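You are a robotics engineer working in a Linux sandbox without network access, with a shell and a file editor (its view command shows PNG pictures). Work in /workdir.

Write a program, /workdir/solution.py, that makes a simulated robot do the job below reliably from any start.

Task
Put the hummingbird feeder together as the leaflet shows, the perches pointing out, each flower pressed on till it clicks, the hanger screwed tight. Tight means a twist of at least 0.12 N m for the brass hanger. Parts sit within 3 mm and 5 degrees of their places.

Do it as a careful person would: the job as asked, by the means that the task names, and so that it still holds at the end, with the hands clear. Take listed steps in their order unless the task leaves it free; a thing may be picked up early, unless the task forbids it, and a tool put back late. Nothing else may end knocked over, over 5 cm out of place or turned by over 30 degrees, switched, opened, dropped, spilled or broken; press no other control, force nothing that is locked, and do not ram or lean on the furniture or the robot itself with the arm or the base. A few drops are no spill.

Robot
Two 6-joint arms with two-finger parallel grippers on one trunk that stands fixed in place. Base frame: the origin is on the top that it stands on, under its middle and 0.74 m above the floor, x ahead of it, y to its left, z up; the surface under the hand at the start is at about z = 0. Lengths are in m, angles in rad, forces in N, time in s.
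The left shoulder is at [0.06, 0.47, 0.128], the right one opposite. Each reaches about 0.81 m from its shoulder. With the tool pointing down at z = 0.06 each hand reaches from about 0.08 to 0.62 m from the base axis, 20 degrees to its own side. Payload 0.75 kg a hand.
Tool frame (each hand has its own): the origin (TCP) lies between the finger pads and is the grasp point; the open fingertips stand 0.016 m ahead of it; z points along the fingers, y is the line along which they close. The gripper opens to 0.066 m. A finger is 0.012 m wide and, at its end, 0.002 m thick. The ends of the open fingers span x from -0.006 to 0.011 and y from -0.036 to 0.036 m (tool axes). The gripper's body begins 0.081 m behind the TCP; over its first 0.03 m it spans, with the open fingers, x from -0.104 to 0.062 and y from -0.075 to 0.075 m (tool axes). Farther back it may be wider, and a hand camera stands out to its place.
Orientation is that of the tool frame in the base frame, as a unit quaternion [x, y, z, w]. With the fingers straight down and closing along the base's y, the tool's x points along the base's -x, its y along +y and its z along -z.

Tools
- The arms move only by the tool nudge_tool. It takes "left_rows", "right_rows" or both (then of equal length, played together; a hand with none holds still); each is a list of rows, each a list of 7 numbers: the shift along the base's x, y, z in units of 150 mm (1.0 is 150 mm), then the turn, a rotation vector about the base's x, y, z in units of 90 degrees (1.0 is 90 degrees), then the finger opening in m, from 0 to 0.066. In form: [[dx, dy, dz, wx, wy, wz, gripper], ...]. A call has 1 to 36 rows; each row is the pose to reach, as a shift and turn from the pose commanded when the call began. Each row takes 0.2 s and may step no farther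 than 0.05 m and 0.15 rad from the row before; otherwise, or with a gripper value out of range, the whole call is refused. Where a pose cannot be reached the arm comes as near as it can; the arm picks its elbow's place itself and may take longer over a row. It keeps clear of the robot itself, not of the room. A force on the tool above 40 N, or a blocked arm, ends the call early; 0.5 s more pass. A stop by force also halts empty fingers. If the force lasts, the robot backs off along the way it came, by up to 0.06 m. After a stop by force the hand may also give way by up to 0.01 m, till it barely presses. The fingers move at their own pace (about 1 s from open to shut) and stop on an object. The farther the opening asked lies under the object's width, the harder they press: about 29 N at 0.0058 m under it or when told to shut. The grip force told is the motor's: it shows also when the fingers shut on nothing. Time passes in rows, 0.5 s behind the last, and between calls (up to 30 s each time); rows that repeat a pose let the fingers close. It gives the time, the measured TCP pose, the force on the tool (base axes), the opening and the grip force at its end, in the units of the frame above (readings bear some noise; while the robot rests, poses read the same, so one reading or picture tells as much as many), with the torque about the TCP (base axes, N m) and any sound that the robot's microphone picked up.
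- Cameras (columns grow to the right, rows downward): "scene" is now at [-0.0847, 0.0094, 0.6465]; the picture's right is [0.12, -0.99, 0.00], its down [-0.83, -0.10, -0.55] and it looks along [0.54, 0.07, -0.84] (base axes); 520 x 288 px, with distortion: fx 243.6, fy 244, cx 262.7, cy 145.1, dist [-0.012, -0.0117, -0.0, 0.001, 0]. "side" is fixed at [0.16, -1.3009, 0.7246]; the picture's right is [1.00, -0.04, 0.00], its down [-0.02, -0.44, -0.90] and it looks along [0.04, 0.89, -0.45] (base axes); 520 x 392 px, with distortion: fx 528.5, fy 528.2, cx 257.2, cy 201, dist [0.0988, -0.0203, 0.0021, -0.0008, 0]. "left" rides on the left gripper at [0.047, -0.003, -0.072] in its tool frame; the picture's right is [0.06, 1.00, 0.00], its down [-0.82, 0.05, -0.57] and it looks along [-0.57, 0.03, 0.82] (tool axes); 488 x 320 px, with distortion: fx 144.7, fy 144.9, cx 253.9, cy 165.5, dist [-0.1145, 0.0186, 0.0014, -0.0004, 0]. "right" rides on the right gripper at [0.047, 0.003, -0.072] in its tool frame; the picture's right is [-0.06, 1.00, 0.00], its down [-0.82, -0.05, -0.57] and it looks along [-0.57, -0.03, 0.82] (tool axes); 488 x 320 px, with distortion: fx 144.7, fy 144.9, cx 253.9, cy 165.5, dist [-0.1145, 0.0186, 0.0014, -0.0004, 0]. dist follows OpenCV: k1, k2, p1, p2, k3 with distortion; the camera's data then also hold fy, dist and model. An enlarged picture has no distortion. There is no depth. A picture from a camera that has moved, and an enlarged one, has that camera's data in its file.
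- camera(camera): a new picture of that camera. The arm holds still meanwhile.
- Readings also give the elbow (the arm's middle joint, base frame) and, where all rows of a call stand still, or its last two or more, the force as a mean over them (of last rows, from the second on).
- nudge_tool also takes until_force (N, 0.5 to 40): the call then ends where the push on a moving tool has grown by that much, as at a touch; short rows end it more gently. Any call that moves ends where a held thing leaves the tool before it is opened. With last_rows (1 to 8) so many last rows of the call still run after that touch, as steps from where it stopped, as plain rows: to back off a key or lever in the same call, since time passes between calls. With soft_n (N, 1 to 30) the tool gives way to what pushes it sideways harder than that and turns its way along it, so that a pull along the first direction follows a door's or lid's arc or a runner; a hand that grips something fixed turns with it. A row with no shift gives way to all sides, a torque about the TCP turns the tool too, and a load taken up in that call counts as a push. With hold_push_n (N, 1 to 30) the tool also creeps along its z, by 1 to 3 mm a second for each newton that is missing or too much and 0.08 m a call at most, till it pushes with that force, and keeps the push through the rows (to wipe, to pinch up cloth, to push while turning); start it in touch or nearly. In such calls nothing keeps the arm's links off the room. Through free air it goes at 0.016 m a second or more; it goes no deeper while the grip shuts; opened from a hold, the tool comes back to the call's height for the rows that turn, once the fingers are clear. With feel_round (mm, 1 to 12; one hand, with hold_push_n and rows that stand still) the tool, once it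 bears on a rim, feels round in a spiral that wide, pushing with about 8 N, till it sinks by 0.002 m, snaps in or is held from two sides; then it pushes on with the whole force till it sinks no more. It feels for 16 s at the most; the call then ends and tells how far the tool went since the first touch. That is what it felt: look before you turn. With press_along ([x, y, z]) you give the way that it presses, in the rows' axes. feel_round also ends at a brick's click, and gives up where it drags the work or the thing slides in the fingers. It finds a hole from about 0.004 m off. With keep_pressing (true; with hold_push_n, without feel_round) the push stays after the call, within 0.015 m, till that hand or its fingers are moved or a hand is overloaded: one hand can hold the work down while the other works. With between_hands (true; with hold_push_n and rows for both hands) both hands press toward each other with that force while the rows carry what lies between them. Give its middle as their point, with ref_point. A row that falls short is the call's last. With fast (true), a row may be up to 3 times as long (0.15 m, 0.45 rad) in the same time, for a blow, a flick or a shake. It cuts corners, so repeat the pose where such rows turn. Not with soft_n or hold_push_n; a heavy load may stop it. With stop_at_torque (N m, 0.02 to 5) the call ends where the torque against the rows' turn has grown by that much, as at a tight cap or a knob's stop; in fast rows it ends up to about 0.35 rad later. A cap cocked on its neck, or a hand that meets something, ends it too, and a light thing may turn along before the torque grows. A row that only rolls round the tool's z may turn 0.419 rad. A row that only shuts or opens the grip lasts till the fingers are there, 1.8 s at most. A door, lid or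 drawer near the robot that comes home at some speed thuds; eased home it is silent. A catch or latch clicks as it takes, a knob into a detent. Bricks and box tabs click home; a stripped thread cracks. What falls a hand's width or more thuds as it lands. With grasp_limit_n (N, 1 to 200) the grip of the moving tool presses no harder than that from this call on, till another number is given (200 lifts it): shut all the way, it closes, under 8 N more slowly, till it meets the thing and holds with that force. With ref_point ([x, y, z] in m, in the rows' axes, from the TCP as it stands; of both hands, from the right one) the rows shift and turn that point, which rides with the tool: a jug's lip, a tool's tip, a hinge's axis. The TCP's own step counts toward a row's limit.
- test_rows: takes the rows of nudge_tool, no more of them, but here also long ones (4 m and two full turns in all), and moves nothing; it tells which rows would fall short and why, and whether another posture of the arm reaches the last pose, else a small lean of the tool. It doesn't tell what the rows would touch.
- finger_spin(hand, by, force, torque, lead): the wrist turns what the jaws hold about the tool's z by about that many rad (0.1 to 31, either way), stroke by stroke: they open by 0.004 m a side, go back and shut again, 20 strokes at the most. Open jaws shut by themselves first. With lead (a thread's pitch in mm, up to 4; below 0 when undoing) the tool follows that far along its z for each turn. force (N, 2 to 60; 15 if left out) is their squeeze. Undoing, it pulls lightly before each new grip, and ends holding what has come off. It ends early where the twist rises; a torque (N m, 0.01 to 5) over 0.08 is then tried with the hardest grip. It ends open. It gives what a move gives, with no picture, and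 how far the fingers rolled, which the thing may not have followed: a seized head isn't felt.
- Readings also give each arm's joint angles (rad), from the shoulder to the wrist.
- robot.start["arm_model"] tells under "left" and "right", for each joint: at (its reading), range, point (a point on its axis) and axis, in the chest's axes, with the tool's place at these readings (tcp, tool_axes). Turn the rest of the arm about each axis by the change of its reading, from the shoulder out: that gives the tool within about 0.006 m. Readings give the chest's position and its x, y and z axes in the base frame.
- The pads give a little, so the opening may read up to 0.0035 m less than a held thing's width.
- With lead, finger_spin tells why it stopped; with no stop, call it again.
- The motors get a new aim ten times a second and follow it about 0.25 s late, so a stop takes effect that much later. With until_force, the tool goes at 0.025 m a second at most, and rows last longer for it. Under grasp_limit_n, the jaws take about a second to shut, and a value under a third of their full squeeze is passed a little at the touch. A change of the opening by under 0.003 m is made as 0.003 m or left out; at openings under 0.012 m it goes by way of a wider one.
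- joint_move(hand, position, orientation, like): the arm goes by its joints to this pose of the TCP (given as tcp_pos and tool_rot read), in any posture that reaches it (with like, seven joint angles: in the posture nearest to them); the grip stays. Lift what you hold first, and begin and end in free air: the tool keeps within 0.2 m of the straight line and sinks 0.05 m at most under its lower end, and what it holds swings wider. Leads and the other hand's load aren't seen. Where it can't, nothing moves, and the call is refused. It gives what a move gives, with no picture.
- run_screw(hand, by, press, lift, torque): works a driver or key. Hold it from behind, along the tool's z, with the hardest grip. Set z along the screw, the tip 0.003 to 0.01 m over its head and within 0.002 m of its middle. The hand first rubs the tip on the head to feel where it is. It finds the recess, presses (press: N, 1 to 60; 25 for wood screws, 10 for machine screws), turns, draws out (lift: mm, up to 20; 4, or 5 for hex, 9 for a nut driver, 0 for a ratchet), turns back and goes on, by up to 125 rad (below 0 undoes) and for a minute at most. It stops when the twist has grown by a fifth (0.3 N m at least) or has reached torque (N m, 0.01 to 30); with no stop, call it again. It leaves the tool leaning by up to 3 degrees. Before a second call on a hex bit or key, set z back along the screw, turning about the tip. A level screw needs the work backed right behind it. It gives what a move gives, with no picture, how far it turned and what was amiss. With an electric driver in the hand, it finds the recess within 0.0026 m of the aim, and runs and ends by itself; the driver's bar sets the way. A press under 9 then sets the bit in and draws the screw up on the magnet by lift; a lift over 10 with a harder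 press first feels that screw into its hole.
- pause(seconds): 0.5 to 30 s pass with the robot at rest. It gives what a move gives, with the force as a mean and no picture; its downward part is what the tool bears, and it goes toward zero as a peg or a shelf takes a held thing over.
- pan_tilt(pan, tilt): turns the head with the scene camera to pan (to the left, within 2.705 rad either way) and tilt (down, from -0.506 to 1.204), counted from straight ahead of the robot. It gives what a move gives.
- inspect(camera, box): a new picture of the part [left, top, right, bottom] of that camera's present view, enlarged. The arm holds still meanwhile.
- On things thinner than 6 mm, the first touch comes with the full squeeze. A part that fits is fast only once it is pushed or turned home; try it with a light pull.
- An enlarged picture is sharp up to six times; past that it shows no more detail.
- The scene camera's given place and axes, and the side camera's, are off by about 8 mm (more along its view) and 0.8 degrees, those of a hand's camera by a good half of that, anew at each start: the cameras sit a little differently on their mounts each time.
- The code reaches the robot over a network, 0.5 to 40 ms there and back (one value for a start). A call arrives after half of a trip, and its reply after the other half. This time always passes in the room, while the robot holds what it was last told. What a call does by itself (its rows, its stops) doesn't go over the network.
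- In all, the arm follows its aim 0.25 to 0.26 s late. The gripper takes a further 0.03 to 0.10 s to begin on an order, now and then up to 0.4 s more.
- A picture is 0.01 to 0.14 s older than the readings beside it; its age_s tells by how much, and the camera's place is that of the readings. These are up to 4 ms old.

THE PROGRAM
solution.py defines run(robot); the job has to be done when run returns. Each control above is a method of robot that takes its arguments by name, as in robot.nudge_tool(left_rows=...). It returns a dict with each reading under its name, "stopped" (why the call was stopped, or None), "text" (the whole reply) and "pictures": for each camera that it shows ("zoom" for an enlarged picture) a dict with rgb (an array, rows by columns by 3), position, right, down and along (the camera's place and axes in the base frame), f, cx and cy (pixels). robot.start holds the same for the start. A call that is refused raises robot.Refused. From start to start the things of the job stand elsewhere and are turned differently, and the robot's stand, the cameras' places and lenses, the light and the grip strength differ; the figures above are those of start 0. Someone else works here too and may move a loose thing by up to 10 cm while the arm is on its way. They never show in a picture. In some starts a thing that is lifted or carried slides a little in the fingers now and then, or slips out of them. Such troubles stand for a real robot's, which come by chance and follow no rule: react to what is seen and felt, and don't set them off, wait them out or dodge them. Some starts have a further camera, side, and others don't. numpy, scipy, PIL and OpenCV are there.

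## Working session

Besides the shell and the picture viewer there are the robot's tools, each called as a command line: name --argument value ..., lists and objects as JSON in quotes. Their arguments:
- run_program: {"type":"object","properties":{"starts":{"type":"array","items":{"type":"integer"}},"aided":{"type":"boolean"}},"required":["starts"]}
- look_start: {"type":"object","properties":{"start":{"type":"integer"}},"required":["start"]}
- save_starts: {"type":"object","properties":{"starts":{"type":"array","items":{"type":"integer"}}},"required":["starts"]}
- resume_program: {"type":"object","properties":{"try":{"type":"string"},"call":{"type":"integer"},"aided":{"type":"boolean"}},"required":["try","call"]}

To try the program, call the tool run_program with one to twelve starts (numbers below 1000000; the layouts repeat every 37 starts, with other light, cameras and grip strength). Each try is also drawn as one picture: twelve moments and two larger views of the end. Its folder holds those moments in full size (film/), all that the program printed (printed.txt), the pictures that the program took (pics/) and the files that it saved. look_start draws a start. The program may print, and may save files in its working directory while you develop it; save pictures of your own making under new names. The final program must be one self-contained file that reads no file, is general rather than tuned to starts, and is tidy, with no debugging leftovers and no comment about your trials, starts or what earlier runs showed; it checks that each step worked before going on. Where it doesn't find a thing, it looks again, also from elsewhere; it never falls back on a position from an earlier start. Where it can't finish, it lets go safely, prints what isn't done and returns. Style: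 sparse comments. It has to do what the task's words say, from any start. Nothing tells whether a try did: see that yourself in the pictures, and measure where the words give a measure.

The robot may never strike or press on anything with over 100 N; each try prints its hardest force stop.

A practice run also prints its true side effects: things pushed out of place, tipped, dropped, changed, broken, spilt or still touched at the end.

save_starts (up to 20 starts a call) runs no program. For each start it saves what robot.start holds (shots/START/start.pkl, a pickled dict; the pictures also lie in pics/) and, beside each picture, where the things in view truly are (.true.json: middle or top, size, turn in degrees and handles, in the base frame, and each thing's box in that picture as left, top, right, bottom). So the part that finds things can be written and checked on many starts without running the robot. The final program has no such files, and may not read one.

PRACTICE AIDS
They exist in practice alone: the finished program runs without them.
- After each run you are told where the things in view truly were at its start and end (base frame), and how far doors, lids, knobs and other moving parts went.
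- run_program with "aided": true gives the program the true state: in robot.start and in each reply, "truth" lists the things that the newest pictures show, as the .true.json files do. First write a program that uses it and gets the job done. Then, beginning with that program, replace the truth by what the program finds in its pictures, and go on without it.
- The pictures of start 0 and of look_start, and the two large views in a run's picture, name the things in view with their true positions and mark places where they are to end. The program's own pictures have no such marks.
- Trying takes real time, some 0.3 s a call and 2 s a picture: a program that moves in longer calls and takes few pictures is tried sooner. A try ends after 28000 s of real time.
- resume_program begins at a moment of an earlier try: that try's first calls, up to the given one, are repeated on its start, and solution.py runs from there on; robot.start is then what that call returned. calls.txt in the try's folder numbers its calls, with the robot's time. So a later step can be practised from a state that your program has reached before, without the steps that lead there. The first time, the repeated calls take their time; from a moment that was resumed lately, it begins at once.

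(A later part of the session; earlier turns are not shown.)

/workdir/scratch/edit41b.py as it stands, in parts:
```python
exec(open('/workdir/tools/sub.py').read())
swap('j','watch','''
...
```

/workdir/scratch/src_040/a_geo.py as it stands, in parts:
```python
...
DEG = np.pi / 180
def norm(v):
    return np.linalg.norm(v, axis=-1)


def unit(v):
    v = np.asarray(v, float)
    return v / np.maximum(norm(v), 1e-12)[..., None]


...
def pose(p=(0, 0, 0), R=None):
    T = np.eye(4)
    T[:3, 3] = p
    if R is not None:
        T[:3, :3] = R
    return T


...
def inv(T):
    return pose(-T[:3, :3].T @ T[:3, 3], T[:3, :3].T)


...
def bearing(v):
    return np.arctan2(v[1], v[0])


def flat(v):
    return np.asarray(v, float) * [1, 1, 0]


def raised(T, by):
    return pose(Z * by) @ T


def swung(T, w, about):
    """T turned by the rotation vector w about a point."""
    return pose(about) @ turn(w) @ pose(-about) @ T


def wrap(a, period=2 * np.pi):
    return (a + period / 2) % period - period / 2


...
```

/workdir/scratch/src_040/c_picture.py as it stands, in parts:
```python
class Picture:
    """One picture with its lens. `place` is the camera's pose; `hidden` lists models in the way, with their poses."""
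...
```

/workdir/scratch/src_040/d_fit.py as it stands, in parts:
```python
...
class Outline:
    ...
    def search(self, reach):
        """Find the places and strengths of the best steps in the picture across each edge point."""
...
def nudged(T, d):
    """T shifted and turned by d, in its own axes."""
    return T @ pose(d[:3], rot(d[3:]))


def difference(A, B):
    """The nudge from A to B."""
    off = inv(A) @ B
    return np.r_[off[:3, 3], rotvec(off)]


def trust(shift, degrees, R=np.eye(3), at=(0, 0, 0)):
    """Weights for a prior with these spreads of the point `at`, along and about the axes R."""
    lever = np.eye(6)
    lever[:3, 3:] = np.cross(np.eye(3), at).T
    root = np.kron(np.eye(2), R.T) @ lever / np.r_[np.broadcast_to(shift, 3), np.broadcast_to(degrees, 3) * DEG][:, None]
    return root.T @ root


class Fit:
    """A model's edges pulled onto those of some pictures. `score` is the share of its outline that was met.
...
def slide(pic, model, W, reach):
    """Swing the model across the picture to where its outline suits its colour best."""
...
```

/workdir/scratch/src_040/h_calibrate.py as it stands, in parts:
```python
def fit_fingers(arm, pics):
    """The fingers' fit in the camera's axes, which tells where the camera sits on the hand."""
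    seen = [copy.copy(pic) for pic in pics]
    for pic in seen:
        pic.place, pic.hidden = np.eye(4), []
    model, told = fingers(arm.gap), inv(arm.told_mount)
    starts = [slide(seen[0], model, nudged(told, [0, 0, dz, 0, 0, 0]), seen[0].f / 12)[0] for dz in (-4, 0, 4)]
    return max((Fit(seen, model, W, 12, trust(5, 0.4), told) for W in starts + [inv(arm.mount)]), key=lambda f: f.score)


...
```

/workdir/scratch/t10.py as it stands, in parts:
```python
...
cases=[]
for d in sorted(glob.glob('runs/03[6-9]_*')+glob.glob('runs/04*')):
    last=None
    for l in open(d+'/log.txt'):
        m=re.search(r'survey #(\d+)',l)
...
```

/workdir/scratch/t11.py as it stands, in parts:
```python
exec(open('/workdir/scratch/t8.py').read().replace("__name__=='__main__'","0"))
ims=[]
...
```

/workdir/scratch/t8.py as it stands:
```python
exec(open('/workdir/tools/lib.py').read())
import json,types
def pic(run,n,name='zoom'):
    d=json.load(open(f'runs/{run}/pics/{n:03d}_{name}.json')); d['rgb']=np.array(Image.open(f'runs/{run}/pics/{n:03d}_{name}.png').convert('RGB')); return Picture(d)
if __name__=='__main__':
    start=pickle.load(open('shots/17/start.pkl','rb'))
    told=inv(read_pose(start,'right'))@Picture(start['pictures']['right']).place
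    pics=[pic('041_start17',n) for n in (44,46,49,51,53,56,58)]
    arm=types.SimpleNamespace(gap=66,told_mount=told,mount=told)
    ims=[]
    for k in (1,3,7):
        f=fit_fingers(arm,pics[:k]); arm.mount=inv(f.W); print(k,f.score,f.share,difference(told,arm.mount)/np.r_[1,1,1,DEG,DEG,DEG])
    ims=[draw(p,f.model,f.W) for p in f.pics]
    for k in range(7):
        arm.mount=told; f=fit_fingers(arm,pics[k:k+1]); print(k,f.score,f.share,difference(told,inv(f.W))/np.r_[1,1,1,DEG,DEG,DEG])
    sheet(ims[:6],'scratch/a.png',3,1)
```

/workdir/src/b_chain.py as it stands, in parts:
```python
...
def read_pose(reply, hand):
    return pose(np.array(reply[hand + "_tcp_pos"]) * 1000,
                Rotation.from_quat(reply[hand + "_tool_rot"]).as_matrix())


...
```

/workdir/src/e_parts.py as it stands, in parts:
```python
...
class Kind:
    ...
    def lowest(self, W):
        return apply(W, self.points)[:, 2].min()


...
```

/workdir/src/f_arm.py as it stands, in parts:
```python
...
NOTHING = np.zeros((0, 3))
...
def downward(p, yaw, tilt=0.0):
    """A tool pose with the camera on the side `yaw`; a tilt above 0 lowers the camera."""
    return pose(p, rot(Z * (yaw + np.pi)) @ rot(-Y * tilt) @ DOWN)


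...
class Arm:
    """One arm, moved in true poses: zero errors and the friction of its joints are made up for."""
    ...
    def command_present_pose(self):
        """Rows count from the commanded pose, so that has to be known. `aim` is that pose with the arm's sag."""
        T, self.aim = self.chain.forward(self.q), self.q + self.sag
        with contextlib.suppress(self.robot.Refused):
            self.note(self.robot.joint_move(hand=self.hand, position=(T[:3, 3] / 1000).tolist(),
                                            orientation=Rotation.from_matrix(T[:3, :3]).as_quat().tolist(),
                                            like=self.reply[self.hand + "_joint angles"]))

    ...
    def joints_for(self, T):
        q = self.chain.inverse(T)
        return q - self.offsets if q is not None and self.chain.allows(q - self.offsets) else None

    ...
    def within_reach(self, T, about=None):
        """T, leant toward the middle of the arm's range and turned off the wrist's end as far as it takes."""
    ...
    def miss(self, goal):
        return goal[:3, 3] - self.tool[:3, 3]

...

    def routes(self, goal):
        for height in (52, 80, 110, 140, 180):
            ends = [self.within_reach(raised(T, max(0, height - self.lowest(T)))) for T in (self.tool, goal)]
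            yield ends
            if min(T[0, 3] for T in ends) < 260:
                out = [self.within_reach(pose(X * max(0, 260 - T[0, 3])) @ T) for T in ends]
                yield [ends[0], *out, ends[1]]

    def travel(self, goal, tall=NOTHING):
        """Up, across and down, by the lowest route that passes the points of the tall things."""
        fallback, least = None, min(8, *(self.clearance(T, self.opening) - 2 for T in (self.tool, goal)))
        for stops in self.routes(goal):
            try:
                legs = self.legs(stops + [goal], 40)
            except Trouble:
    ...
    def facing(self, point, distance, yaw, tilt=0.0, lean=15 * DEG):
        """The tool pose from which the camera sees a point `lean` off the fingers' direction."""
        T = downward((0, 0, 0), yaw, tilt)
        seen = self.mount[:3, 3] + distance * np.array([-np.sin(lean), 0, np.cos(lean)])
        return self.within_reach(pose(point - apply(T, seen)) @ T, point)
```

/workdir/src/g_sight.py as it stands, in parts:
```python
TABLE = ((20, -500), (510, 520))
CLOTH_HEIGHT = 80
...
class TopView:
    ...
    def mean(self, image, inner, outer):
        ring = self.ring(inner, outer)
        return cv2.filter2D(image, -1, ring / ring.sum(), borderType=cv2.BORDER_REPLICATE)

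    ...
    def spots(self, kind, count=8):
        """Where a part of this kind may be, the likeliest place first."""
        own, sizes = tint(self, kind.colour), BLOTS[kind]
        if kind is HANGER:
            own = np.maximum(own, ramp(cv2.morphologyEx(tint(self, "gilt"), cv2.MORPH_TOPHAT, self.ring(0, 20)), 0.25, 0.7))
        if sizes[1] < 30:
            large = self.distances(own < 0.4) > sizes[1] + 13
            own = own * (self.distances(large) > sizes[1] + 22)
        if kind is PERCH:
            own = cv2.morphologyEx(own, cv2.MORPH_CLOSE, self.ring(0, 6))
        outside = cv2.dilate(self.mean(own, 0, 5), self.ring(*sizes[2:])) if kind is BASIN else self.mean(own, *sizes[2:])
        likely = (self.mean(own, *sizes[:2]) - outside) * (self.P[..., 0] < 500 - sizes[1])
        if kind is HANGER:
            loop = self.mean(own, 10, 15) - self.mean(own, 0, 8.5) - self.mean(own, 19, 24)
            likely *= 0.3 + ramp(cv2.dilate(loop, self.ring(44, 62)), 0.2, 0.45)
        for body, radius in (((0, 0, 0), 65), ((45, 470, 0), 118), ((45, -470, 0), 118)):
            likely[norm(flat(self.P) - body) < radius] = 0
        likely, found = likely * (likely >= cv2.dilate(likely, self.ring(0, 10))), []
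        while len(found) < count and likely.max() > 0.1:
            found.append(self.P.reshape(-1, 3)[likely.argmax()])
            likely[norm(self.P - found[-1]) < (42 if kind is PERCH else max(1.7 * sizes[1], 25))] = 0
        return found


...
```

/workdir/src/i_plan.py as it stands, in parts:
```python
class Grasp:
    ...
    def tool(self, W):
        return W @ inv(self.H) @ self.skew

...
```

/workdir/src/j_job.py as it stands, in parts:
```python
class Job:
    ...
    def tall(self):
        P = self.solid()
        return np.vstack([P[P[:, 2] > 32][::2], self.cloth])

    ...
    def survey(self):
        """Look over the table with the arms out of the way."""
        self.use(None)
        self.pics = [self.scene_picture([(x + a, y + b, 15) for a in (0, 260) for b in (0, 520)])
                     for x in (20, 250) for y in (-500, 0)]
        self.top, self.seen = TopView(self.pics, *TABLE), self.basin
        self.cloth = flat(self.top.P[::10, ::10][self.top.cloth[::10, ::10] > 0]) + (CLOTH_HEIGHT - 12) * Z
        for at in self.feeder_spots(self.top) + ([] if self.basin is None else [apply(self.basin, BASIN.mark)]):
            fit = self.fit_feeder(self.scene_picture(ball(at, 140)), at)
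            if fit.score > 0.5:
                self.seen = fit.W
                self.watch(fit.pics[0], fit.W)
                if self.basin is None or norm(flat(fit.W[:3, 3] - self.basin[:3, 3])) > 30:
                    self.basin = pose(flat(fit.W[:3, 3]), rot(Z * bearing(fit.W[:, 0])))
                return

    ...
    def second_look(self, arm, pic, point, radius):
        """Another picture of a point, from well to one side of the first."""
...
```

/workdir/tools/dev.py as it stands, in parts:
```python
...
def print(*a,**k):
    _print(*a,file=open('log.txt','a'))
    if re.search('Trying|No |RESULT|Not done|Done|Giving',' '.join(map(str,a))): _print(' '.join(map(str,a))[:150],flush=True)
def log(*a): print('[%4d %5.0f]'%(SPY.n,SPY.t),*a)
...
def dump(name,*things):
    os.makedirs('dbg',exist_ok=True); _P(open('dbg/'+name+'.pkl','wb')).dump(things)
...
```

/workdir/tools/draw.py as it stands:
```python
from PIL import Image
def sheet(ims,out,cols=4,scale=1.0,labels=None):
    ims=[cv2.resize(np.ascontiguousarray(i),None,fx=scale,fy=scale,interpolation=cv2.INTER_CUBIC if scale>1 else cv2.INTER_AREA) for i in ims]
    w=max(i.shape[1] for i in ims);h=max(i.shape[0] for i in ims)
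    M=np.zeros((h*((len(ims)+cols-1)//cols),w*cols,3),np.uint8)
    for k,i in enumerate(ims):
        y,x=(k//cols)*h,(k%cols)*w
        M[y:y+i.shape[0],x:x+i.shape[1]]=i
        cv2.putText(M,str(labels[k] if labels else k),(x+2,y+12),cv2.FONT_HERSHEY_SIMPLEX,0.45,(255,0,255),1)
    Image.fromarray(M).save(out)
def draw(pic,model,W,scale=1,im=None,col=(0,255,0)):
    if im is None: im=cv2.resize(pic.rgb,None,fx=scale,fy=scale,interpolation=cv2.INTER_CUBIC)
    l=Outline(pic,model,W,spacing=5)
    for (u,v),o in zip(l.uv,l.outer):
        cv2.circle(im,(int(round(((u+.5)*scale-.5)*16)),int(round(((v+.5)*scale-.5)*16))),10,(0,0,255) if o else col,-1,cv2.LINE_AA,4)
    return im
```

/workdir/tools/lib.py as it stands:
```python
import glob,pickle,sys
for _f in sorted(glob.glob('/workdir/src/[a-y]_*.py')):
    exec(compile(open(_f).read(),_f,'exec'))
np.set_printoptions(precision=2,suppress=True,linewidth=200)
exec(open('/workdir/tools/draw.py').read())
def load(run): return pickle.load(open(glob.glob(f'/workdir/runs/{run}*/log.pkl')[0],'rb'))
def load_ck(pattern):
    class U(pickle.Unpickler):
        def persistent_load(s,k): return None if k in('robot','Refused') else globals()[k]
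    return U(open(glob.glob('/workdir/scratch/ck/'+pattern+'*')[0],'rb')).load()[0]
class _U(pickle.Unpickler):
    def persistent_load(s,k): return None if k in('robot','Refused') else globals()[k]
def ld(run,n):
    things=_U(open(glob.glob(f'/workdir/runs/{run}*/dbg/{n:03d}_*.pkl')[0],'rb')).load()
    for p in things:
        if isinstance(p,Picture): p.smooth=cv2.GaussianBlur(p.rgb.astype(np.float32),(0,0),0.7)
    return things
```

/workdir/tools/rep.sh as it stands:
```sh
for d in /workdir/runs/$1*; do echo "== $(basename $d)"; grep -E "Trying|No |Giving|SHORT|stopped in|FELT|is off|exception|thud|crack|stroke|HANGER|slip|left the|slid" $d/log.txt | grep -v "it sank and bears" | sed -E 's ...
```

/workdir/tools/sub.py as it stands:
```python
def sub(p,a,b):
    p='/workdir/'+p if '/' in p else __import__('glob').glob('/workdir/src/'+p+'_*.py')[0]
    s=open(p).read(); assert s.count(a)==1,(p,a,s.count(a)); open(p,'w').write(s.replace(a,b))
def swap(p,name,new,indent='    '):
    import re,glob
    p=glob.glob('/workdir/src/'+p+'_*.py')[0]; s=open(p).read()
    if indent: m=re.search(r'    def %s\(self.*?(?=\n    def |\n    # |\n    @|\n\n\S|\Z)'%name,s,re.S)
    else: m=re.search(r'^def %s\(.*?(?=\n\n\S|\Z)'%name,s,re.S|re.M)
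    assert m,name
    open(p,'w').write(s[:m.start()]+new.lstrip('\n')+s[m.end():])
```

View /workdir/scratch/a.png

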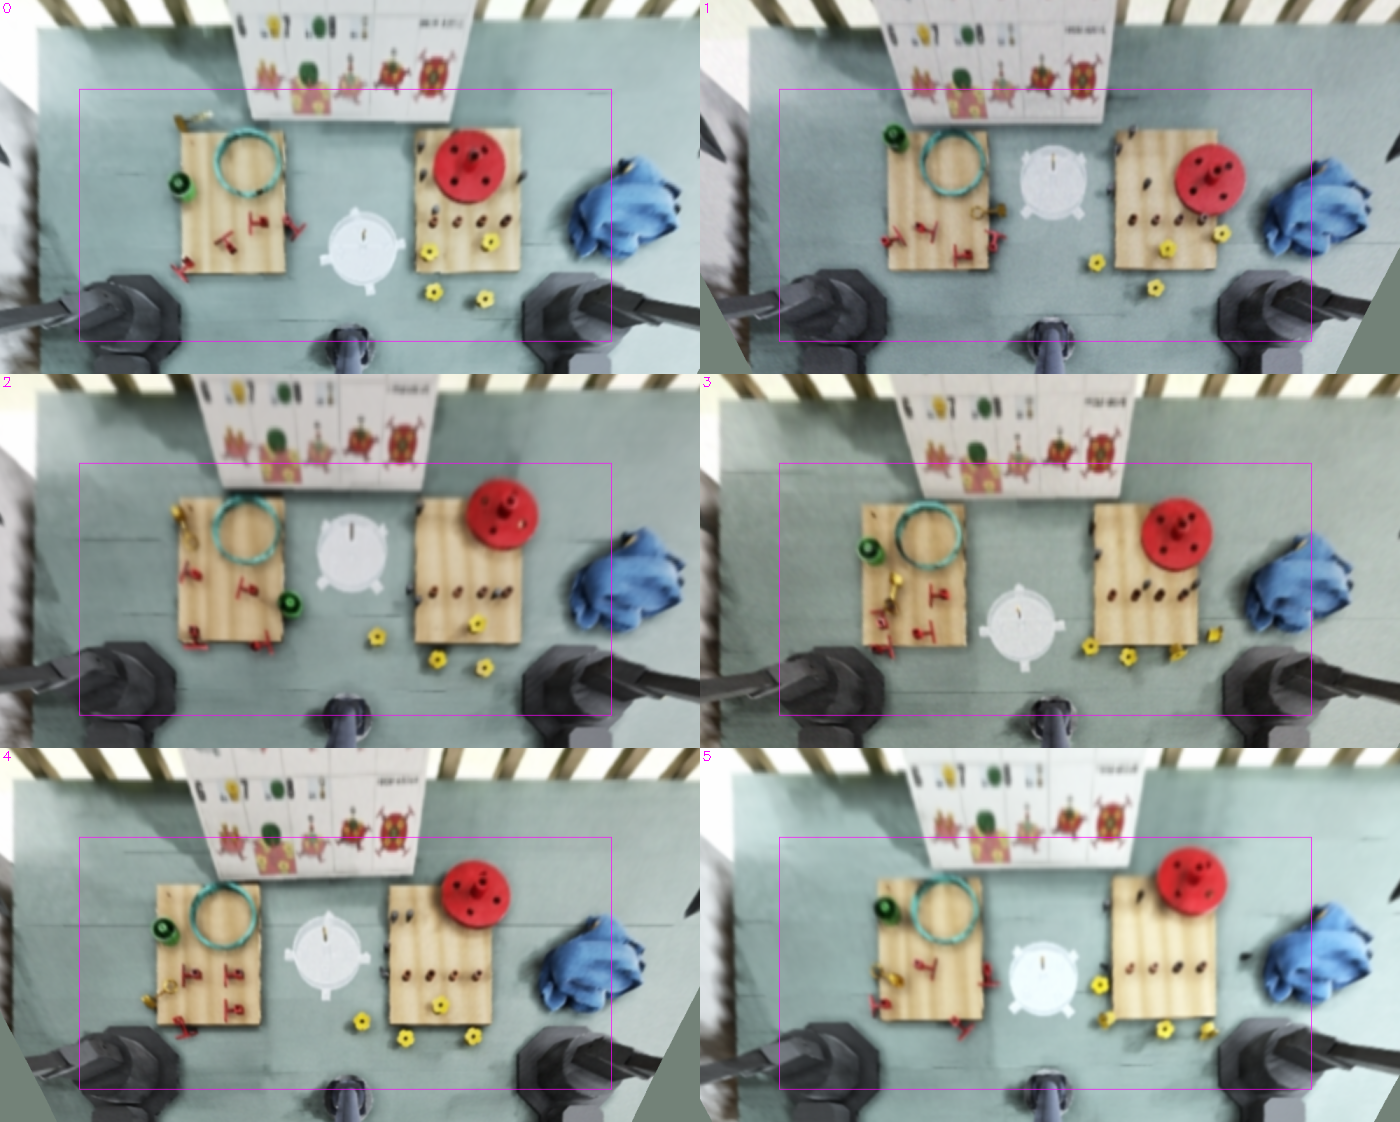

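```bash
cd /workdir && cat > scratch/edit42.py <<'E'
exec(open('/workdir/tools/sub.py').read())
sub('g','TABLE = ((20, -500), (510, 520))','TABLE = ((20, -560), (560, 580))')
sub('g','''        likely = (self.mean(own, *sizes[:2]) - outside) * (self.P[..., 0] < 500 - sizes[1])
''','''        leaflet = (self.P[..., 0] > 500 - sizes[1]) & (np.abs(self.P[..., 1] - 40) < 240)
        likely = (self.mean(own, *sizes[:2]) - outside) * ~leaflet
''')
sub('j','''for a in (0, 260) for b in (0, 520)])
                     for x in (20, 250) for y in (-500, 0)]''','''for a in (0, 290) for b in (0, 580)])
                     for x in (20, 270) for y in (-560, 0)]''')
swap('f','routes','''
    def routes(self, goal):
        """Ways to a pose at rising heights: straight, round the post, and round the arm's own foot."""
        for height in (52, 80, 110, 140, 180):
            ends = [self.within_reach(raised(T, max(0, height - self.lowest(T)))) for T in (self.tool, goal)]
            yield ends
            if min(T[0, 3] for T in ends) < 260:
                out = [self.within_reach(pose(X * max(0, 260 - T[0, 3])) @ T) for T in ends]
                yield [ends[0], *out, ends[1]]
                spokes = [flat(T[:3, 3]) - self.shoulder for T in ends]
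                out = [self.within_reach(pose(unit(v) * max(0, 290 - norm(v))) @ T) for T, v in zip(ends, spokes)]
                swing = Z * wrap(bearing(spokes[1]) - bearing(spokes[0]))
                yield [ends[0], *(swung(out[0], swing * k / 3, self.shoulder) for k in range(3)), out[1], ends[1]]
''')
sub('h','''    starts = [slide(seen[0], model, nudged(told, [0, 0, dz, 0, 0, 0]), seen[0].f / 12)[0] for dz in (-4, 0, 4)]
    return max((Fit(seen, model, W, 12, trust(5, 0.4), told) for W in starts + [inv(arm.mount)]), key=lambda f: f.score)
''','''    starts = [slide(seen[-1], model, raised(told, back), seen[-1].f / 9)[0] for back in range(-16, 17, 4)]
    return max((Fit(seen, model, W, 12, trust(7, 0.4), told) for W in starts + [inv(arm.mount)]), key=lambda f: f.score)
''')
E
cat > scratch/t12.py <<'E'
exec(open('/workdir/scratch/t8.py').read().replace("__name__=='__main__'","0"))
import re,os,time,multiprocessing as mp
cv2.setNumThreads(1)
start=pickle.load(open('shots/17/start.pkl','rb'))
def one(d):
    hands=re.findall(r'calibrated (\w+)|views of the (\w+)',open(d+'/log.txt').read()); groups=[[]]
    for f in sorted(glob.glob(d+'/pics/*_zoom.json'),key=lambda f:int(os.path.basename(f).split('_')[0]))[:110]:
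        j=json.load(open(f))
        if j['position'][2]<0.55: groups[-1].append(int(os.path.basename(f).split('_')[0]))
        elif groups[-1]: groups.append([])
    out=[]
    for (hand,bad),g in zip(hands,[g for g in groups if len(g)>=5]):
        if bad: continue
        told=inv(read_pose(start,hand))@Picture(start['pictures'][hand]).place; pics=[pic(d[5:],n) for n in g]
        arm=types.SimpleNamespace(gap=66,told_mount=told,mount=told); s=[]; t=time.process_time()
        for k in (1,3,7):
            f=fit_fingers(arm,pics[:k]); arm.mount=inv(f.W); s.append(f.score)
        out.append((d[5:],hand,np.array(s),difference(told,arm.mount)/np.r_[1,1,1,DEG,DEG,DEG],round(time.process_time()-t,1)))
    return out
with mp.Pool(2) as P: R=sum(P.map(one,sorted(glob.glob('runs/039_*')+glob.glob('runs/04*')),1),[])
if sys.argv[1]=='old': pickle.dump(R,open('scratch/t12.pkl','wb'))
else:
    O=pickle.load(open('scratch/t12.pkl','rb'))
    print('final scores',np.sort([r[2][-1] for r in R]), 'time',np.mean([r[4] for r in R]))
    for r,o in zip(R,O):
        if norm(r[3]-o[3])>0.3 or r[2].min()<0.8: print(*r,'OLD',*o[2:4])
    print('sd',np.std([r[3] for r in R],0))
E
python3 scratch/t12.py old; cat > scratch/t13.py <<'E'
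exec(open('/workdir/tools/lib.py').read())
import multiprocessing as mp
job=load_ck('595.6'); Arm.hindered=lambda s,p:[]
def glide(s,path,free=True): s.q=path[-1]
Arm.glide=glide
def one(seed):
    rng=np.random.default_rng(seed); arm=job.arms[seed%2]; arm.gap=arm.opening=66; sg=np.sign(arm.shoulder[1]); out=[]
    park=downward([270,560*sg,200],np.pi)
    while True:
        at=np.array([rng.uniform(50,260),sg*rng.uniform(150,520),15])
        if norm(flat(at)-[45,470*sg,0])>118: break
    arm.q=arm.joints_for(park); job.cloth=NOTHING
    try:
        arm.travel(arm.facing(at,200,bearing(arm.shoulder-at)+rng.choice([0,35,-35])*DEG),job.tall())
    except Trouble: return 'in',at
    class P: pass
    pic=P(); pic.tool=arm.tool; pic.place=arm.tool@arm.mount; arm.picture=lambda P:None
    try: job.second_look(arm,pic,at,30)
    except Trouble: return 'second',at
    if norm(arm.miss(pic.tool))<1: return 'stay',at
    try: arm.travel(park,job.tall())
    except Trouble: return 'out',at
    return 'ok',at
with mp.Pool(2) as P: R=P.map(one,range(300),10)
import collections; print(collections.Counter(r[0] for r in R)); print([(r[0],*r[1][:2].round().tolist()) for r in R if r[0]!='ok'][:25])
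E
python3 scratch/t13.py; python3 scratch/edit42.py; python3 scratch/t13.py; python3 scratch/t12.py new; grep -h "calibrated" runs/039*/log.txt runs/04*/log.txt | python3 -c "
import sys,re,numpy as np
print(np.sort([np.sort(np.array(re.search(r'misfits \[(.*?)\]',l)[1].split(),float))[-2] for l in sys.stdin]))"
```

```text
Counter({'ok': 296, 'out': 4})
[('out', 100.0, 309.0), ('out', 88.0, 297.0), ('out', 70.0, 306.0), ('out', 69.0, 315.0)]
Counter({'ok': 300})
[]
final scores [0.83 0.84 0.84 0.84 0.88 0.91 0.91 0.92 0.92 0.93 0.93 0.93 0.93 0.93 0.94 0.94 0.95 0.95 0.96 0.96 0.97 0.97 0.97 0.97 0.97 0.97 0.97 0.97 0.97 0.97 0.97 0.97 0.97 0.97 0.97 0.97 0.98 0.98 0.98
 0.98 0.98 0.98 0.98 0.98 0.99 0.99 0.99 0.99] time 1.28125
039_start11 right [0.72 0.76 0.84] [ 1.01 -0.37  6.69 -0.6  -0.21 -0.01] 1.3 OLD [0.72 0.75 0.84] [ 1.02 -0.37  6.69 -0.6  -0.21 -0.01]
039_start13 right [0.69 0.89 0.93] [-1.01  0.24  1.32 -0.16  0.5   0.19] 1.3 OLD [0.69 0.89 0.93] [-1.01  0.24  1.32 -0.16  0.5   0.19]
039_start14 right [0.73 0.88 0.93] [ 5.91 -3.27  4.52  0.66  0.27  0.3 ] 1.3 OLD [0.73 0.88 0.93] [ 5.91 -3.27  4.52  0.66  0.27  0.3 ]
039_start9 right [0.72 0.86 0.91] [-3.12 -2.36  0.37 -0.14  0.23 -0.35] 1.3 OLD [0.72 0.86 0.91] [-3.13 -2.36  0.37 -0.15  0.23 -0.35]
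040_start19 right [0.7  0.74 0.84] [ 3.1   0.32 -1.5   0.21  0.02  0.42] 1.2 OLD [0.7  0.74 0.84] [ 3.1   0.32 -1.5   0.21  0.02  0.42]
040_start46 right [0.7  0.89 0.93] [-2.92 -1.22  0.34 -0.07 -0.11 -0.14] 1.3 OLD [0.7  0.89 0.93] [-2.92 -1.22  0.34 -0.07 -0.12 -0.14]
040_start49 right [0.7  0.82 0.88] [-1.15  2.98 -7.08 -0.    0.18  0.06] 1.4 OLD [0.7  0.82 0.88] [-1.15  2.98 -7.08 -0.    0.18  0.06]
041_start17 right [0.83 0.86 0.91] [  6.62  -1.9  -10.41   0.27   0.27   0.44] 1.3 OLD [0.71 0.73 0.77] [ 2.62 -4.24 -2.33  0.17  0.9  -0.79]
041_start18 right [0.69 0.87 0.92] [ -2.16   5.05 -10.19  -0.17   0.64  -0.19] 1.3 OLD [0.69 0.87 0.92] [ -2.17   5.05 -10.18  -0.17   0.64  -0.19]
041_start20 right [0.72 0.78 0.83] [ 2.06 -3.59  7.35 -0.23 -0.16 -0.29] 1.2 OLD [0.72 0.78 0.83] [ 2.06 -3.59  7.34 -0.23 -0.16 -0.29]
041_start22 right [0.71 0.8  0.84] [-1.51  2.77  7.47 -0.33 -0.09  0.18] 1.3 OLD [0.7  0.8  0.84] [-1.51  2.77  7.48 -0.33 -0.09  0.18]
sd [2.91 2.68 5.38 0.28 0.29 0.26]
[1.4 1.6 1.6 1.6 1.7 1.7 1.7 1.7 1.8 1.9 2.  2.  2.1 2.1 2.1 2.2 2.4 2.4
 2.4 2.4 2.5 2.5 2.6 2.6 2.7 2.8 2.8 3.  3.  3.  3.1 3.1 3.2 3.2 3.3 3.5
 3.8 4.  4.2 4.4 5.3 5.3 5.7 5.7 6.3 6.9 7.1 7.6]
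```

```bash
cd /workdir && grep "calibrated" runs/039*/log.txt runs/04*/log.txt | python3 -c "
import sys,re,numpy as np
for l in sys.stdin:
    if np.sort(np.array(re.search(r'misfits \[(.*?)\]',l)[1].split(),float))[-2]>4.3: print(l.strip()[5:230])"; sh tools/rep.sh 041_start21 200;  sh tools/rep.sh 041_start22 200; sh tools/rep.sh 041_start37 260; sh tools/rep.sh 041_start47 200; sh tools/rep.sh 041_start18 200
```

```text
039_start12/log.txt:[  31    37] calibrated right [-1.3 -0.4  0.4  2.1  2.3 -1. ] [295.8 -12.5   0. ] tilt 0@0 yaw -34 misfits [3.1 2.7 4.5 6.9 4.1 3.9 5.7] mount [ 1.4 -1.   1.4 -0.  -0.  -0.7]
039_start12/log.txt:[ 105   129] calibrated left [-1.1 -0.  -0.   2.5  0.1 -3. ] [305.1 -10.    0. ] tilt 0@0 yaw -46 misfits [ 6.2 15.9  3.9  4.7  7.1  2.   2.1] mount [-2.3  0.9 -1.5 -0.2  0.1 -0.2]
039_start9/log.txt:[  79    96] calibrated right [-0.3  0.2  0.4 -0.1  1.5 -1.6] [306.2  95.6   0. ] tilt 0@0 yaw -27 misfits [2.2 2.1 4.7 6.3 1.3 4.5 5.7] mount [-3.1 -0.4  1.5 -0.1  0.3 -0.3]
040_start18/log.txt:[  79    94] calibrated right [ 0.4 -0.6  0.5  1.9 -2.  -1. ] [279.8  55.2   0. ] tilt 0@0 yaw -31 misfits [5.4 2.  4.3 6.9 3.6 4.4 7.7] mount [-1.8  6.9 -8.8 -0.3  0.7 -0.2]
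040_start47/log.txt:[  83    95] calibrated right [-1.4  0.   0.2  2.6 -2.7  0.9] [293.1  27.1   0. ] tilt 0@0 yaw -39 misfits [2.5 3.6 3.5 5.3 1.6 4.7 5.9] mount [-2.   1.  -9.8 -0.4  0.1  0.1]
040_start49/log.txt:[  82    94] calibrated left [-0.8 -0.4  0.4  2.4 -0.1 -3.6] [208.1  -5.    0. ] tilt 0@0 yaw -48 misfits [1.2 0.8 2.  4.4 1.2 1.4 4.7] mount [ 1.4  3.3 -4.7 -0.   0.2 -0. ]
041_start17/log.txt:[  55    68] calibrated right [-0.8 -1.6  1.7  1.8 -0.6 -0.8] [318.7  -7.7   0. ] tilt 0@0 yaw 41 misfits [ 2.6  5.5  6.3  7.6  5.1  4.9 12.8] mount [ 2.6 -4.3 -2.2  0.2  0.9 -0.8]
041_start18/log.txt:[  80    94] calibrated right [ 0.5 -0.7  0.6  1.8 -2.  -1. ] [279.   56.7   0. ] tilt 0@0 yaw -31 misfits [5.8 2.  3.5 6.3 4.1 4.4 8.1] mount [-1.9  6.9 -8.8 -0.3  0.7 -0.2]
041_start47/log.txt:[  83    95] calibrated right [-1.4 -0.1  0.2  2.6 -2.7  0.8] [292.4  27.5   0. ] tilt 0@0 yaw 51 misfits [1.5 3.  4.  5.3 1.3 4.  5.3] mount [-1.9  1.  -9.8 -0.4  0.1  0.1]
== 041_start21
Trying again: the perch is not where it was
[ 312   380]    >> nudge_tool stopped in row 4 (right hand): the held thing left the tool; the commanded pose is now the measured one
[ 313   381]    SHORT stopped in row 4 (ri wanted [ 40.9   2.9 208.4   1.7 102.8   9.1] q [ 40.6   4.3 208.4   1.4 103.7   9.9] slack 237
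Trying again: the right arm was stopped: stopped in row 4 (right hand): the held thing left the tool; the commanded pose is now the measured one
[ 415   502]   lower .. ![ 0.6  1.5 18.2]F14 FELT[-2.7  5.8  2.2] gap 13.6
[ 429   522]   lower .. ![ 0.6  1.3 18.4]F13 FELT[-4.1  4.6  2.6] gap 13.6
[ 781   962]   stroke -6/12 0/15 11/17 11/16 8/20 11/18 12/17 10/19 8/16 10/17 6/16 10/22 11/17 -7/12 -6/9 tips [  0.    1.6 107. ]
[ 814  1004]   stroke 7/13 -3/18 14/17 12/18 13/15 12/15 12/16 11/16 12/19 12/17 10/16 11/19 11/18 11/21 18/18 12/16 9/20 15/19 -9/14 -11/2 tips [  1.1   0.5 106.1]
[ 847  1045]   stroke 1/12 -8/17 8/16 6/19 12/19 10/17 14/18 13/17 9/16 11/18 12/20 10/17 11/17 10/20 13/17 11/16 12/16 8/19 -12/12 -13/2 tips [ -1.3  -0.9 107.9]
[ 877  1085]   stroke 9/12 1/16 11/16 13/18 11/17 16/19 11/16 11/16 12/19 11/16 9/16 13/17 14/17 11/19 10/20 17/19 10/16 8/18 -10/14 -10/7 tips [ -0.1   0.5 104.1]
[ 900  1113]   stroke 3/15 -1/16 12/16 9/15 10/18 14/19 13/16 12/19 16/16 14/16 18/18 22/17 -11/10 -10/4 tips [ -2.2   1.9 105.6]
[ 916  1133]   stroke 3/15 2/14 24/17 28/17 35/18 -4/14 -17/5 tips [ -0.6  -1.  107.6]
[ 932  1147]   stroke -6/16 -3/15 8/13 16/15 38/15 -1/13 -12/1 tips [ -0.3  -0.2 104.2]
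== 041_start22
Trying again: the views of the right hand do not agree
[ 396   468]   lower .. ![ 1.3  0.8 17. ]F13 FELT[-0.4  0.5  1. ] gap 13.2
[ 524   623]   lower .. ![-0.3  1.5 18.4]F12 FELT[-1.   0.5  7.2] gap 31.2
[ 603   733]   lower .. ![ 0.7  1.1 17.6]F9 FELT[ 1.1 -1.   2.5] gap 31.2
Trying again: the ant moat sits badly in the fingers
[ 773   948]   stroke 2/12 -8/18 10/14 11/20 15/17 13/17 11/19 14/20 13/15 7/17 13/17 8/19 -12/10 -11/5 tips [ -2.    0.1 107.9]
[ 806   990]   stroke -1/18 -6/18 11/19 10/16 11/14 16/18 12/19 11/18 13/17 12/18 10/18 12/18 14/16 12/19 14/19 9/14 9/17 13/20 -9/15 -9/2 tips [  0.3  -0.3 108.8]
[ 838  1031]   stroke -2/15 -3/15 15/16 11/15 14/21 13/19 10/15 11/18 14/17 7/22 15/18 10/20 13/14 13/19 11/17 8/18 10/15 11/17 -8/14 -13/3 tips [ -2.3   1.8 108.3]
[ 871  1072]   stroke 2/14 -8/16 12/18 10/17 9/16 12/18 10/18 12/18 13/20 10/18 10/17 10/17 10/18 9/20 13/18 15/15 12/21 8/20 -9/8 -12/7 tips [  0.2  -0.4 109. ]
[ 896  1103]   stroke -8/16 -10/13 7/16 11/17 13/17 10/20 8/22 7/18 13/18 11/19 10/18 13/15 -8/9 -14/4 tips [ -1.1   0.3 108.1]
[ 918  1128]   stroke 6/12 -3/10 12/17 20/18 26/17 31/16 35/17 44/18 3/13 -5/7 tips [ -2.6  -0.9 109.9]
[ 934  1147]   stroke 7/16 5/14 5/19 24/18 43/15 -2/10 -8/8 tips [  1.2  -0.8 107.2]
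== 041_start37
[ 191   226]   lower .. ![ 0.5 -1.9 14.3]F15 FELT[-0.8  2.9  0.6] gap 14.0
[ 226   255]    >> nudge_tool stopped in row 2 (left hand): the force on the tool passed its limit at 42 N (the readings are from after the stop); the commanded pose is now the measured one
[ 227   256]    SHORT stopped in row 2 (le wanted [ 57.1 -33.1 270.7  26.7  90.4 -74.7] q [ 55.9 -35.9 268.8  25.7  93.2 -73.5] slack 404
Trying again: the left arm was stopped: stopped in row 2 (left hand): the force on the tool passed its limit at 42 N (the readings are from after the stop); the commanded pose is now the measured one
[ 518   569]   lower .. ![ 1.3  1.4 16.5]F14 FELT[-3.3  3.2  0.5] gap 13.2
[ 585   651]   lower .. ![-0.8  2.3 17. ]F7 FELT[0.8 0.3 1.2] gap 13.5
[ 672   751]   lower .. ![ 2.7  2.1 18.7]F13 FELT[-1.6 -0.6  5.4] gap 31.6
[ 707   793]   lower .. ![-0.8  1.1 17.9]F7 FELT[-1.9 -1.1  2.9] gap 31.6
[ 897  1019]   stroke 0/12 -1/18 5/19 10/17 6/19 4/19 4/14 8/20 6/18 8/18 5/16 8/20 8/19 -8/12 -11/7 tips [ -1.7   0.4 107.7]
[ 929  1060]   stroke 6/16 8/16 7/16 7/19 5/15 6/16 7/20 9/16 9/17 8/22 5/18 7/16 5/20 6/18 11/18 7/18 8/18 6/16 -7/12 -9/5 tips [ -0.2  -0.1 107.1]
[ 961  1100]   stroke 2/15 -9/16 7/19 9/17 6/17 8/18 8/16 6/18 8/17 4/17 4/16 5/21 10/17 8/16 9/19 6/19 6/19 7/21 -11/11 -10/6 tips [ -0.4  -0.8 108.2]
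[ 994  1142]   stroke 9/15 3/18 9/14 10/15 8/17 8/17 8/18 8/15 6/16 10/17 3/19 10/21 8/18 9/20 8/19 10/19 10/18 5/19 -6/12 -8/0 tips [  0.4   3.5 108.9]
[1020  1171]   stroke -6/16 -6/15 11/16 9/19 7/15 4/18 8/19 12/20 8/18 14/15 22/19 27/16 -17/14 -17/3 tips [ -1.1  -1.2 108.4]
[1037  1193]   stroke -10/14 -4/16 23/17 29/17 38/20 -5/10 -12/8 tips [ -0.8  -0.6 108.6]
[1055  1208]   stroke -8/13 -6/18 4/16 30/20 42/17 -9/10 -13/3 tips [ -1.9  -1.4 109.2]
== 041_start47
[ 312   378]   lower .. ![ 1.   0.3 22.6]F7 FELT[-6.7  2.6 24.2] gap 30.6
Trying again: the cover does not go onto its seat
A gasket is off its seat.
[ 844  1016]   stroke 1/11 1/18 9/18 8/17 10/18 11/18 9/17 4/18 10/18 7/17 8/20 -4/13 -9/7 tips [ -1.1  -0.3 106. ]
[ 876  1058]   stroke -5/17 7/14 10/14 3/16 8/18 5/17 9/18 7/18 5/20 5/19 7/16 9/16 6/21 6/19 9/18 10/17 6/18 5/16 -9/14 -13/5 tips [ -2.1   2.3 106.9]
[ 909  1098]   stroke -7/14 -11/19 12/16 8/15 12/17 12/17 8/16 10/17 9/18 8/16 8/19 2/16 9/20 10/21 10/19 7/18 10/18 8/18 -10/11 -10/7 tips [ -0.9   3.  106.1]
[ 941  1140]   stroke -3/15 4/14 8/16 11/17 4/20 8/16 7/20 10/17 6/18 3/16 8/16 8/17 7/22 9/16 10/19 8/16 12/19 10/17 -9/12 -4/5 tips [ -1.    1.7 107.7]
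[ 965  1169]   stroke 6/15 8/14 6/16 10/20 8/19 6/16 7/15 8/22 7/20 10/18 9/16 10/15 -7/11 -10/7 tips [ -0.5   1.7 108.7]
[ 991  1199]   stroke 2/16 0/16 7/14 5/18 4/16 10/19 5/15 6/20 6/18 13/17 21/20 25/17 -11/12 -14/3 tips [  0.7   1.6 107.2]
[1009  1220]   stroke 9/13 -1/16 24/16 34/20 -4/10 -11/6 tips [ -0.8   0.5 109.6]
[1027  1235]   stroke -4/14 -9/18 5/15 28/17 33/19 -4/11 -12/4 tips [ -0.7   0.3 109.7]
== 041_start18
Trying again: the fingers do not get round the bee guard
Trying again: the fingers do not get round the bee guard
Trying again: the fingers did not get the bee guard
Trying again: the fingers do not get round the bee guard
Trying again: the fingers did not get the bee guard
Trying again: the bee guard does not go onto its seat
[ 709   924]   lower .. ![ 0.9  1.1 16.8]F10 FELT[ 1.8 -0.6  2.2] gap 31.5
[ 753   992]   lower .. ![ 2.2  1.4 20.7]F11 FELT[3.  3.5 4.6] gap 31.3
Trying again: the fingers do not get round the hanger
[ 904  1174]   stroke 6/13 9/17 8/14 16/18 10/16 7/19 10/19 9/17 11/18 5/16 9/19 7/15 -9/14 -10/5 tips [  2.   -1.  106.1]
[ 937  1216]   stroke -6/14 1/16 14/14 13/17 14/16 10/16 13/18 9/17 14/17 14/21 9/16 11/19 11/19 11/20 11/19 12/15 6/20 9/17 -15/15 -10/7 tips [ -1.2  -2.1 105.6]
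[ 970  1258]   stroke -5/14 -3/16 7/19 8/17 12/16 12/17 9/17 8/19 11/19 9/17 9/18 11/19 10/19 9/17 11/19 8/19 8/16 8/18 -7/14 -12/4 tips [ -0.2  -0.8 110.1]
[ 999  1297]   stroke 6/12 9/16 11/18 8/16 12/17 11/19 13/17 15/17 13/18 12/16 7/17 11/21 8/17 12/20 11/19 12/19 13/17 11/18 -15/13 -11/5 tips [ -2.8  -0.  107. ]
[1024  1326]   stroke 0/16 -3/15 10/17 8/18 9/18 16/18 7/18 10/18 17/19 13/20 13/18 11/15 -9/14 -12/4 tips [ -1.4   0.  105.8]
[1044  1351]   stroke -7/13 -5/17 11/13 17/18 17/18 24/17 33/20 37/19 5/9 -4/1 tips [  0.8  -2.6 108.1]
[1063  1373]   stroke 7/16 0/16 5/17 27/17 41/19 -5/15 -11/1 tips [ -1.4   0.5 108.8]
```

```bash
cd /workdir && grep -B7 -A12 "force on the tool passed" runs/041_start37/log.txt | head -30 | cut -c1-200; echo; grep -B16 -A12 "the cover does not go" runs/041_start47/log.txt | cut -c1-260; echo; grep -B4 "Trying" runs/041_start18/log.txt | cut -c1-200
```

```text
[ 192   227]   seat ![0.4 1.  0.6]F6
[ 197   232]   feeder #45 score 0.93/0.73 share 0.48 [ 0.8  0.3  0.2 -0.1 -0.2  0.4]
[ 197   232]   follow perch #46 score 0.95/0.94 share 1.00 [ 0.3 -0.5  0.1  0.1  3.3 -0.2]
[ 197   232]   confirm perch True real 250
[ 203   241] identify perch #47 #48 score 0.97/0.79 share 1.00 [155.3 377.9   2.5] tilt 15@96 yaw -83 TRUE [157. 366.  13.] [0.0, 0.026] 15
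[ 219   246]   grasp left lay width 5.8 pitch 12 tilt 14 side 116 skew [ 13.   0. -20.] tests 31
[ 222   250]   follow perch #49 score 0.98/0.79 share 0.91 [-0.3  0.1  0.1  0.7  0.9  0.1]
[ 226   255]    >> nudge_tool stopped in row 2 (left hand): the force on the tool passed its limit at 42 N (the readings are from after the stop); the commanded pose is now the measured one
[ 227   256]    SHORT stopped in row 2 (le wanted [ 57.1 -33.1 270.7  26.7  90.4 -74.7] q [ 55.9 -35.9 268.8  25.7  93.2 -73.5] slack 404
Trying again: the left arm was stopped: stopped in row 2 (left hand): the force on the tool passed its limit at 42 N (the readings are from after the stop); the commanded pose is now the measured one
[ 237   262]   feeder #50 score 0.97/0.75 share 1.00 [183.8  21.6   3. ] tilt 1@127 yaw 49
[ 237   262] survey #51
[ 243   272] identify perch #52 #53 score 0.97/0.86 share 1.00 [155.1 377.8   2.7] tilt 16@96 yaw -83 TRUE [157. 366.  13.] [0.0, 0.026] 15
[ 259   277]   grasp left standing width 5.8 pitch 36 tilt 20 side -83 skew [0. 0. 0.] tests 47
[ 262   281]   follow perch #54 score 0.96/0.87 share 1.00 [ 0.5 -1.5 -0.1 -0.3 -0.1 -0.1]
[ 270   289]   picked gap 4.6 force 33.6
[ 271   289]   held #55 score 0.97/0.86 share 0.54 hold moved [ 1.2 -0.1  0.1] [ 1.5 -0.4  0.7]
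[ 281   301]   set down [264.9 247.9  10.8] tilt 2@122 yaw 158
[ 285   308] identify perch #56 #57 score 0.95/0.87 share 1.00 [266.7 247.4   9.4] tilt 0@-93 yaw 159 TRUE [254. 250.  18.] [0.01, 0.026] 0
[ 285   308]   grasp left lay width 14.7 pitch 0 tilt 0 side -21 skew [0. 0. 0.] tests 50
[ 288   316]   follow perch #58 score 0.87/0.86 share 0.83 [ 1.1  1.1  0.2  0.4 -0.2 -0. ]
[ 295   324]   picked gap 14.3 force 33.3

[ 271   327]   confirm gasket True real 356
[ 273   332] CHECKPOINT gasket call 273 t 332.4
[ 278   332]   feeder #68 score 0.81/0.64 share 1.00 [288.9  18.  -10.7] tilt 1@51 yaw 51
[ 278   332] survey #69
[ 282   339] identify cover #70 #71 score 0.98/0.91 share 1.00 [ 384.2 -207.     9. ] tilt 1@-20 yaw 44 TRUE [ 374. -206.   27.] [0.01, 0.044] 0
[ 284   343]   feeder #72 score 0.75/0.52 share 0.87 [  5.3 -12.1   0.8   0.2   0.3  -2.4]
[ 284   343]   follow gasket #73 score 1.00/0.77 share 0.93 [0.1 0.8 1.5 0.1 0.2 0.1]
[ 284   343]   grasp right lay width 32 pitch 12 tilt 12 side 220 skew [0. 0. 0.] tests 7
[ 286   346]   follow cover #74 score 1.00/0.92 share 0.87 [-0.3  0.7  0.5 -0.2 -0.   0. ]
[ 293   354]   picked gap 30.599999999999998 force 30.7
[ 295   356]   held #75 score 0.97/0.88 share 0.72 hold moved [-0.  -0.1  0.3] [ 0.1 -0.7  0.5]
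[ 303   364]   lower [ 1.   1.2 64.5] [ 1.1  0.5 62.1] [ 0.7  0.7 62. ] [-0.9 -1.1 61.4] [ 0.7  2.6 67. ] ![-0.2  0.2 57.3]F-1 ![-0.1  0.8 53.3]F-1
[ 311   377]    >> nudge_tool the right tool went since the first touch: [-0.0082, 0.0024, 0.0015]
[ 312   378]   lower [ 0.1  1.4 29. ] [-0.5  0.3 26.5] [-0.9 -0.8 27.4] [-0.3  0.1 26.1] [-1.  -0.6 26.1] ![ 0.4  0.4 23.3]F1 ![ 1.   0.3 22.6]F7 FELT[-6.7  2.6 24.2] gap 30.6
[ 315   381]   held #76 score 0.98/0.83 share 0.73 hold moved [-0.1 -0.  -0.3] [-0.2  2.   1.5]
[ 324   391]   lower [ 0.3  0.7 64.9] [ 0.4  0.6 62.6] [-0.9 -0.3 63.2] [-1.2  0.9 63.5] [ 0.1  0.3 63.7] ![ 0.9  1.6 61.6]F7 ![ 1.5  2.3 61.7]F4 ![ 1.7  2.8 61.3]F11
Trying again: the cover does not go onto its seat
[ 331   401]   set down [ 377.6 -371.9    8.1] tilt 1@-128 yaw 3
[ 338   409] identify cover #77 #78 score 0.95/0.90 share 1.00 [ 377.8 -370.5    5.3] tilt 5@-84 yaw 3 TRUE [ 369. -371.   23.] [-0.002, 0.048] 4
[ 340   412]   feeder #79 score 0.89/0.68 share 0.78 [-5.8  9.7  0.3 -0.1 -0.2 -1. ]
[ 340   412]   follow gasket #80 score 0.98/0.85 share 0.92 [ 6.9 -6.4  6.2 -8.  -8.5  0.5]
[ 342   415]   feeder #81 score 0.86/0.62 share 0.70 [-0.5  0.9 -0.4  0.2  0.4  0.1]
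[ 342   415]   follow gasket #82 score 0.98/0.82 share 0.92 [ 6.7 -5.9  6.9 -9.6 -8.6  0.2]
A gasket is off its seat.
[ 348   419]   feeder #83 score 0.89/0.73 share 1.00 [277.7  19.8 -12.2] tilt 1@36 yaw 50
[ 348   419] survey #84
[ 354   428] identify gasket #85 #86 score 0.94/0.90 share 1.00 [276.2  32.2  25.7] tilt 13@173 yaw 4 TRUE [275.  29.  32.] [0.005, 0.059] 13
[ 354   428]   grasp left lay width 7.3 pitch 0 tilt 13 side 173 skew [0. 0. 0.] tests 7
[ 356   434]   follow gasket #87 score 0.92/0.65 share 0.74 [ 1.2  0.7  0.7 -0.   0.1  0.6]

[ 344   412]   confirm bee guard True real 468
[ 348   420] identify bee guard #85 #86 score 0.93/0.62 share 1.00 [288.4 -64.8   4.4] tilt 76@-153 yaw -119 TRUE [280. -75.   6.] [-0.005, 0.018] 78
[ 348   420]   grasp right lay width 14.9 pitch 48 tilt 31 side 23 skew [0. 0. 0.] tests 9
[ 350   426]   follow bee guard #87 score 0.83/0.49 share 1.00 [1.3 1.7 3.1 0.3 2.8 0.5]
Trying again: the fingers do not get round the bee guard
--
[ 366   443] survey #89
[ 370   451] identify bee guard #90 #91 score 0.93/0.59 share 1.00 [288.8 -64.8   4.2] tilt 76@-153 yaw -138 TRUE [280. -75.   6.] [-0.005, 0.018] 78
[ 370   451]   grasp right lay width 14.9 pitch 48 tilt 28 side 207 skew [0. 0. 0.] tests 9
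[ 372   454]   follow bee guard #92 score 0.69/0.71 share 1.00 [-0.2  0.8 -1.1 -0.3  1.7  0.1]
Trying again: the fingers do not get round the bee guard
--
[ 461   571] no guess bee guard [203.2 -33.3] #112
[ 465   575] identify bee guard #113 #114 score 0.94/0.60 share 1.00 [288.1 -64.8   4.3] tilt 75@-153 yaw -161 TRUE [280. -75.   6.] [-0.005, 0.018] 78
[ 465   575]   grasp right lay width 14.9 pitch 36 tilt 41 side 31 skew [0. 0. 0.] tests 9
[ 468   583]   follow bee guard #115 score 0.78/0.43 share 1.00 [-0.7  1.5  4.  -2.4  3.2  0.6]
Trying again: the fingers did not get the bee guard
--
[ 482   599] survey #117
[ 486   608] identify bee guard #118 #119 score 0.87/0.68 share 1.00 [289.9 -53.6   4.1] tilt 78@-120 yaw -74 TRUE [286. -70.   6.] [-0.005, 0.018] 78
[ 486   608]   grasp right standing width 14.9 pitch 48 tilt 30 side 240 skew [0. 0. 0.] tests 9
[ 488   611]   follow bee guard #120 score 0.77/0.60 share 1.00 [ 1.   0.5 -1.8  1.1 -0.1 -0.1]
Trying again: the fingers do not get round the bee guard
--
[ 516   650] no guess bee guard [231.7 -40.8] #132
[ 518   654] identify bee guard #133 #134 score 0.84/0.48 share 1.00 [287.1 -48.8   8.4] tilt 68@-114 yaw -103 TRUE [286. -63.   6.] [-0.005, 0.018] 78
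[ 518   654]   grasp right lay width 14.9 pitch 48 tilt 32 side 258 skew [0. 0. 0.] tests 9
[ 520   657]   follow bee guard #135 score 0.64/0.24 share 1.00 [ 1.2 -7.3  3.9 -9.1 -4.3  3.5]
Trying again: the fingers did not get the bee guard
--
[ 567   740]   feeder #152 score 0.83/0.68 share 0.53 [-1.   2.2  1.5  0.   0.5 -0.3]
[ 567   740]   vantage [ 0.  0. 45.] tilt 57 side -56 at [304.7  90.6  59.6]
[ 569   742]   held #153 score 0.72/0.30 share 0.69 hold moved [-5.9 -0.  16.1] [-2.4  5.9 -1.2]
[ 570   742]   feeder #154 score 0.86/0.70 share 0.47 [-0.2 -0.5  0.2 -0.3 -0.   0.1]
Trying again: the bee guard does not go onto its seat
--
[ 807  1052] survey #202
[ 812  1061] identify hanger #203 #204 score 0.91/0.88 share 1.00 [204.3 429.2  13.3] tilt 90@-53 yaw 37
[ 814  1064]   grasp left standing width 24 pitch 48 tilt 42 side -53 skew [0. 0. 0.] tests 14
[ 816  1068]   follow hanger #205 score 0.93/0.85 share 1.00 [ 1.4  0.1 -0.9  0.2 -0.2 -1.3]
Trying again: the fingers do not get round the hanger
```

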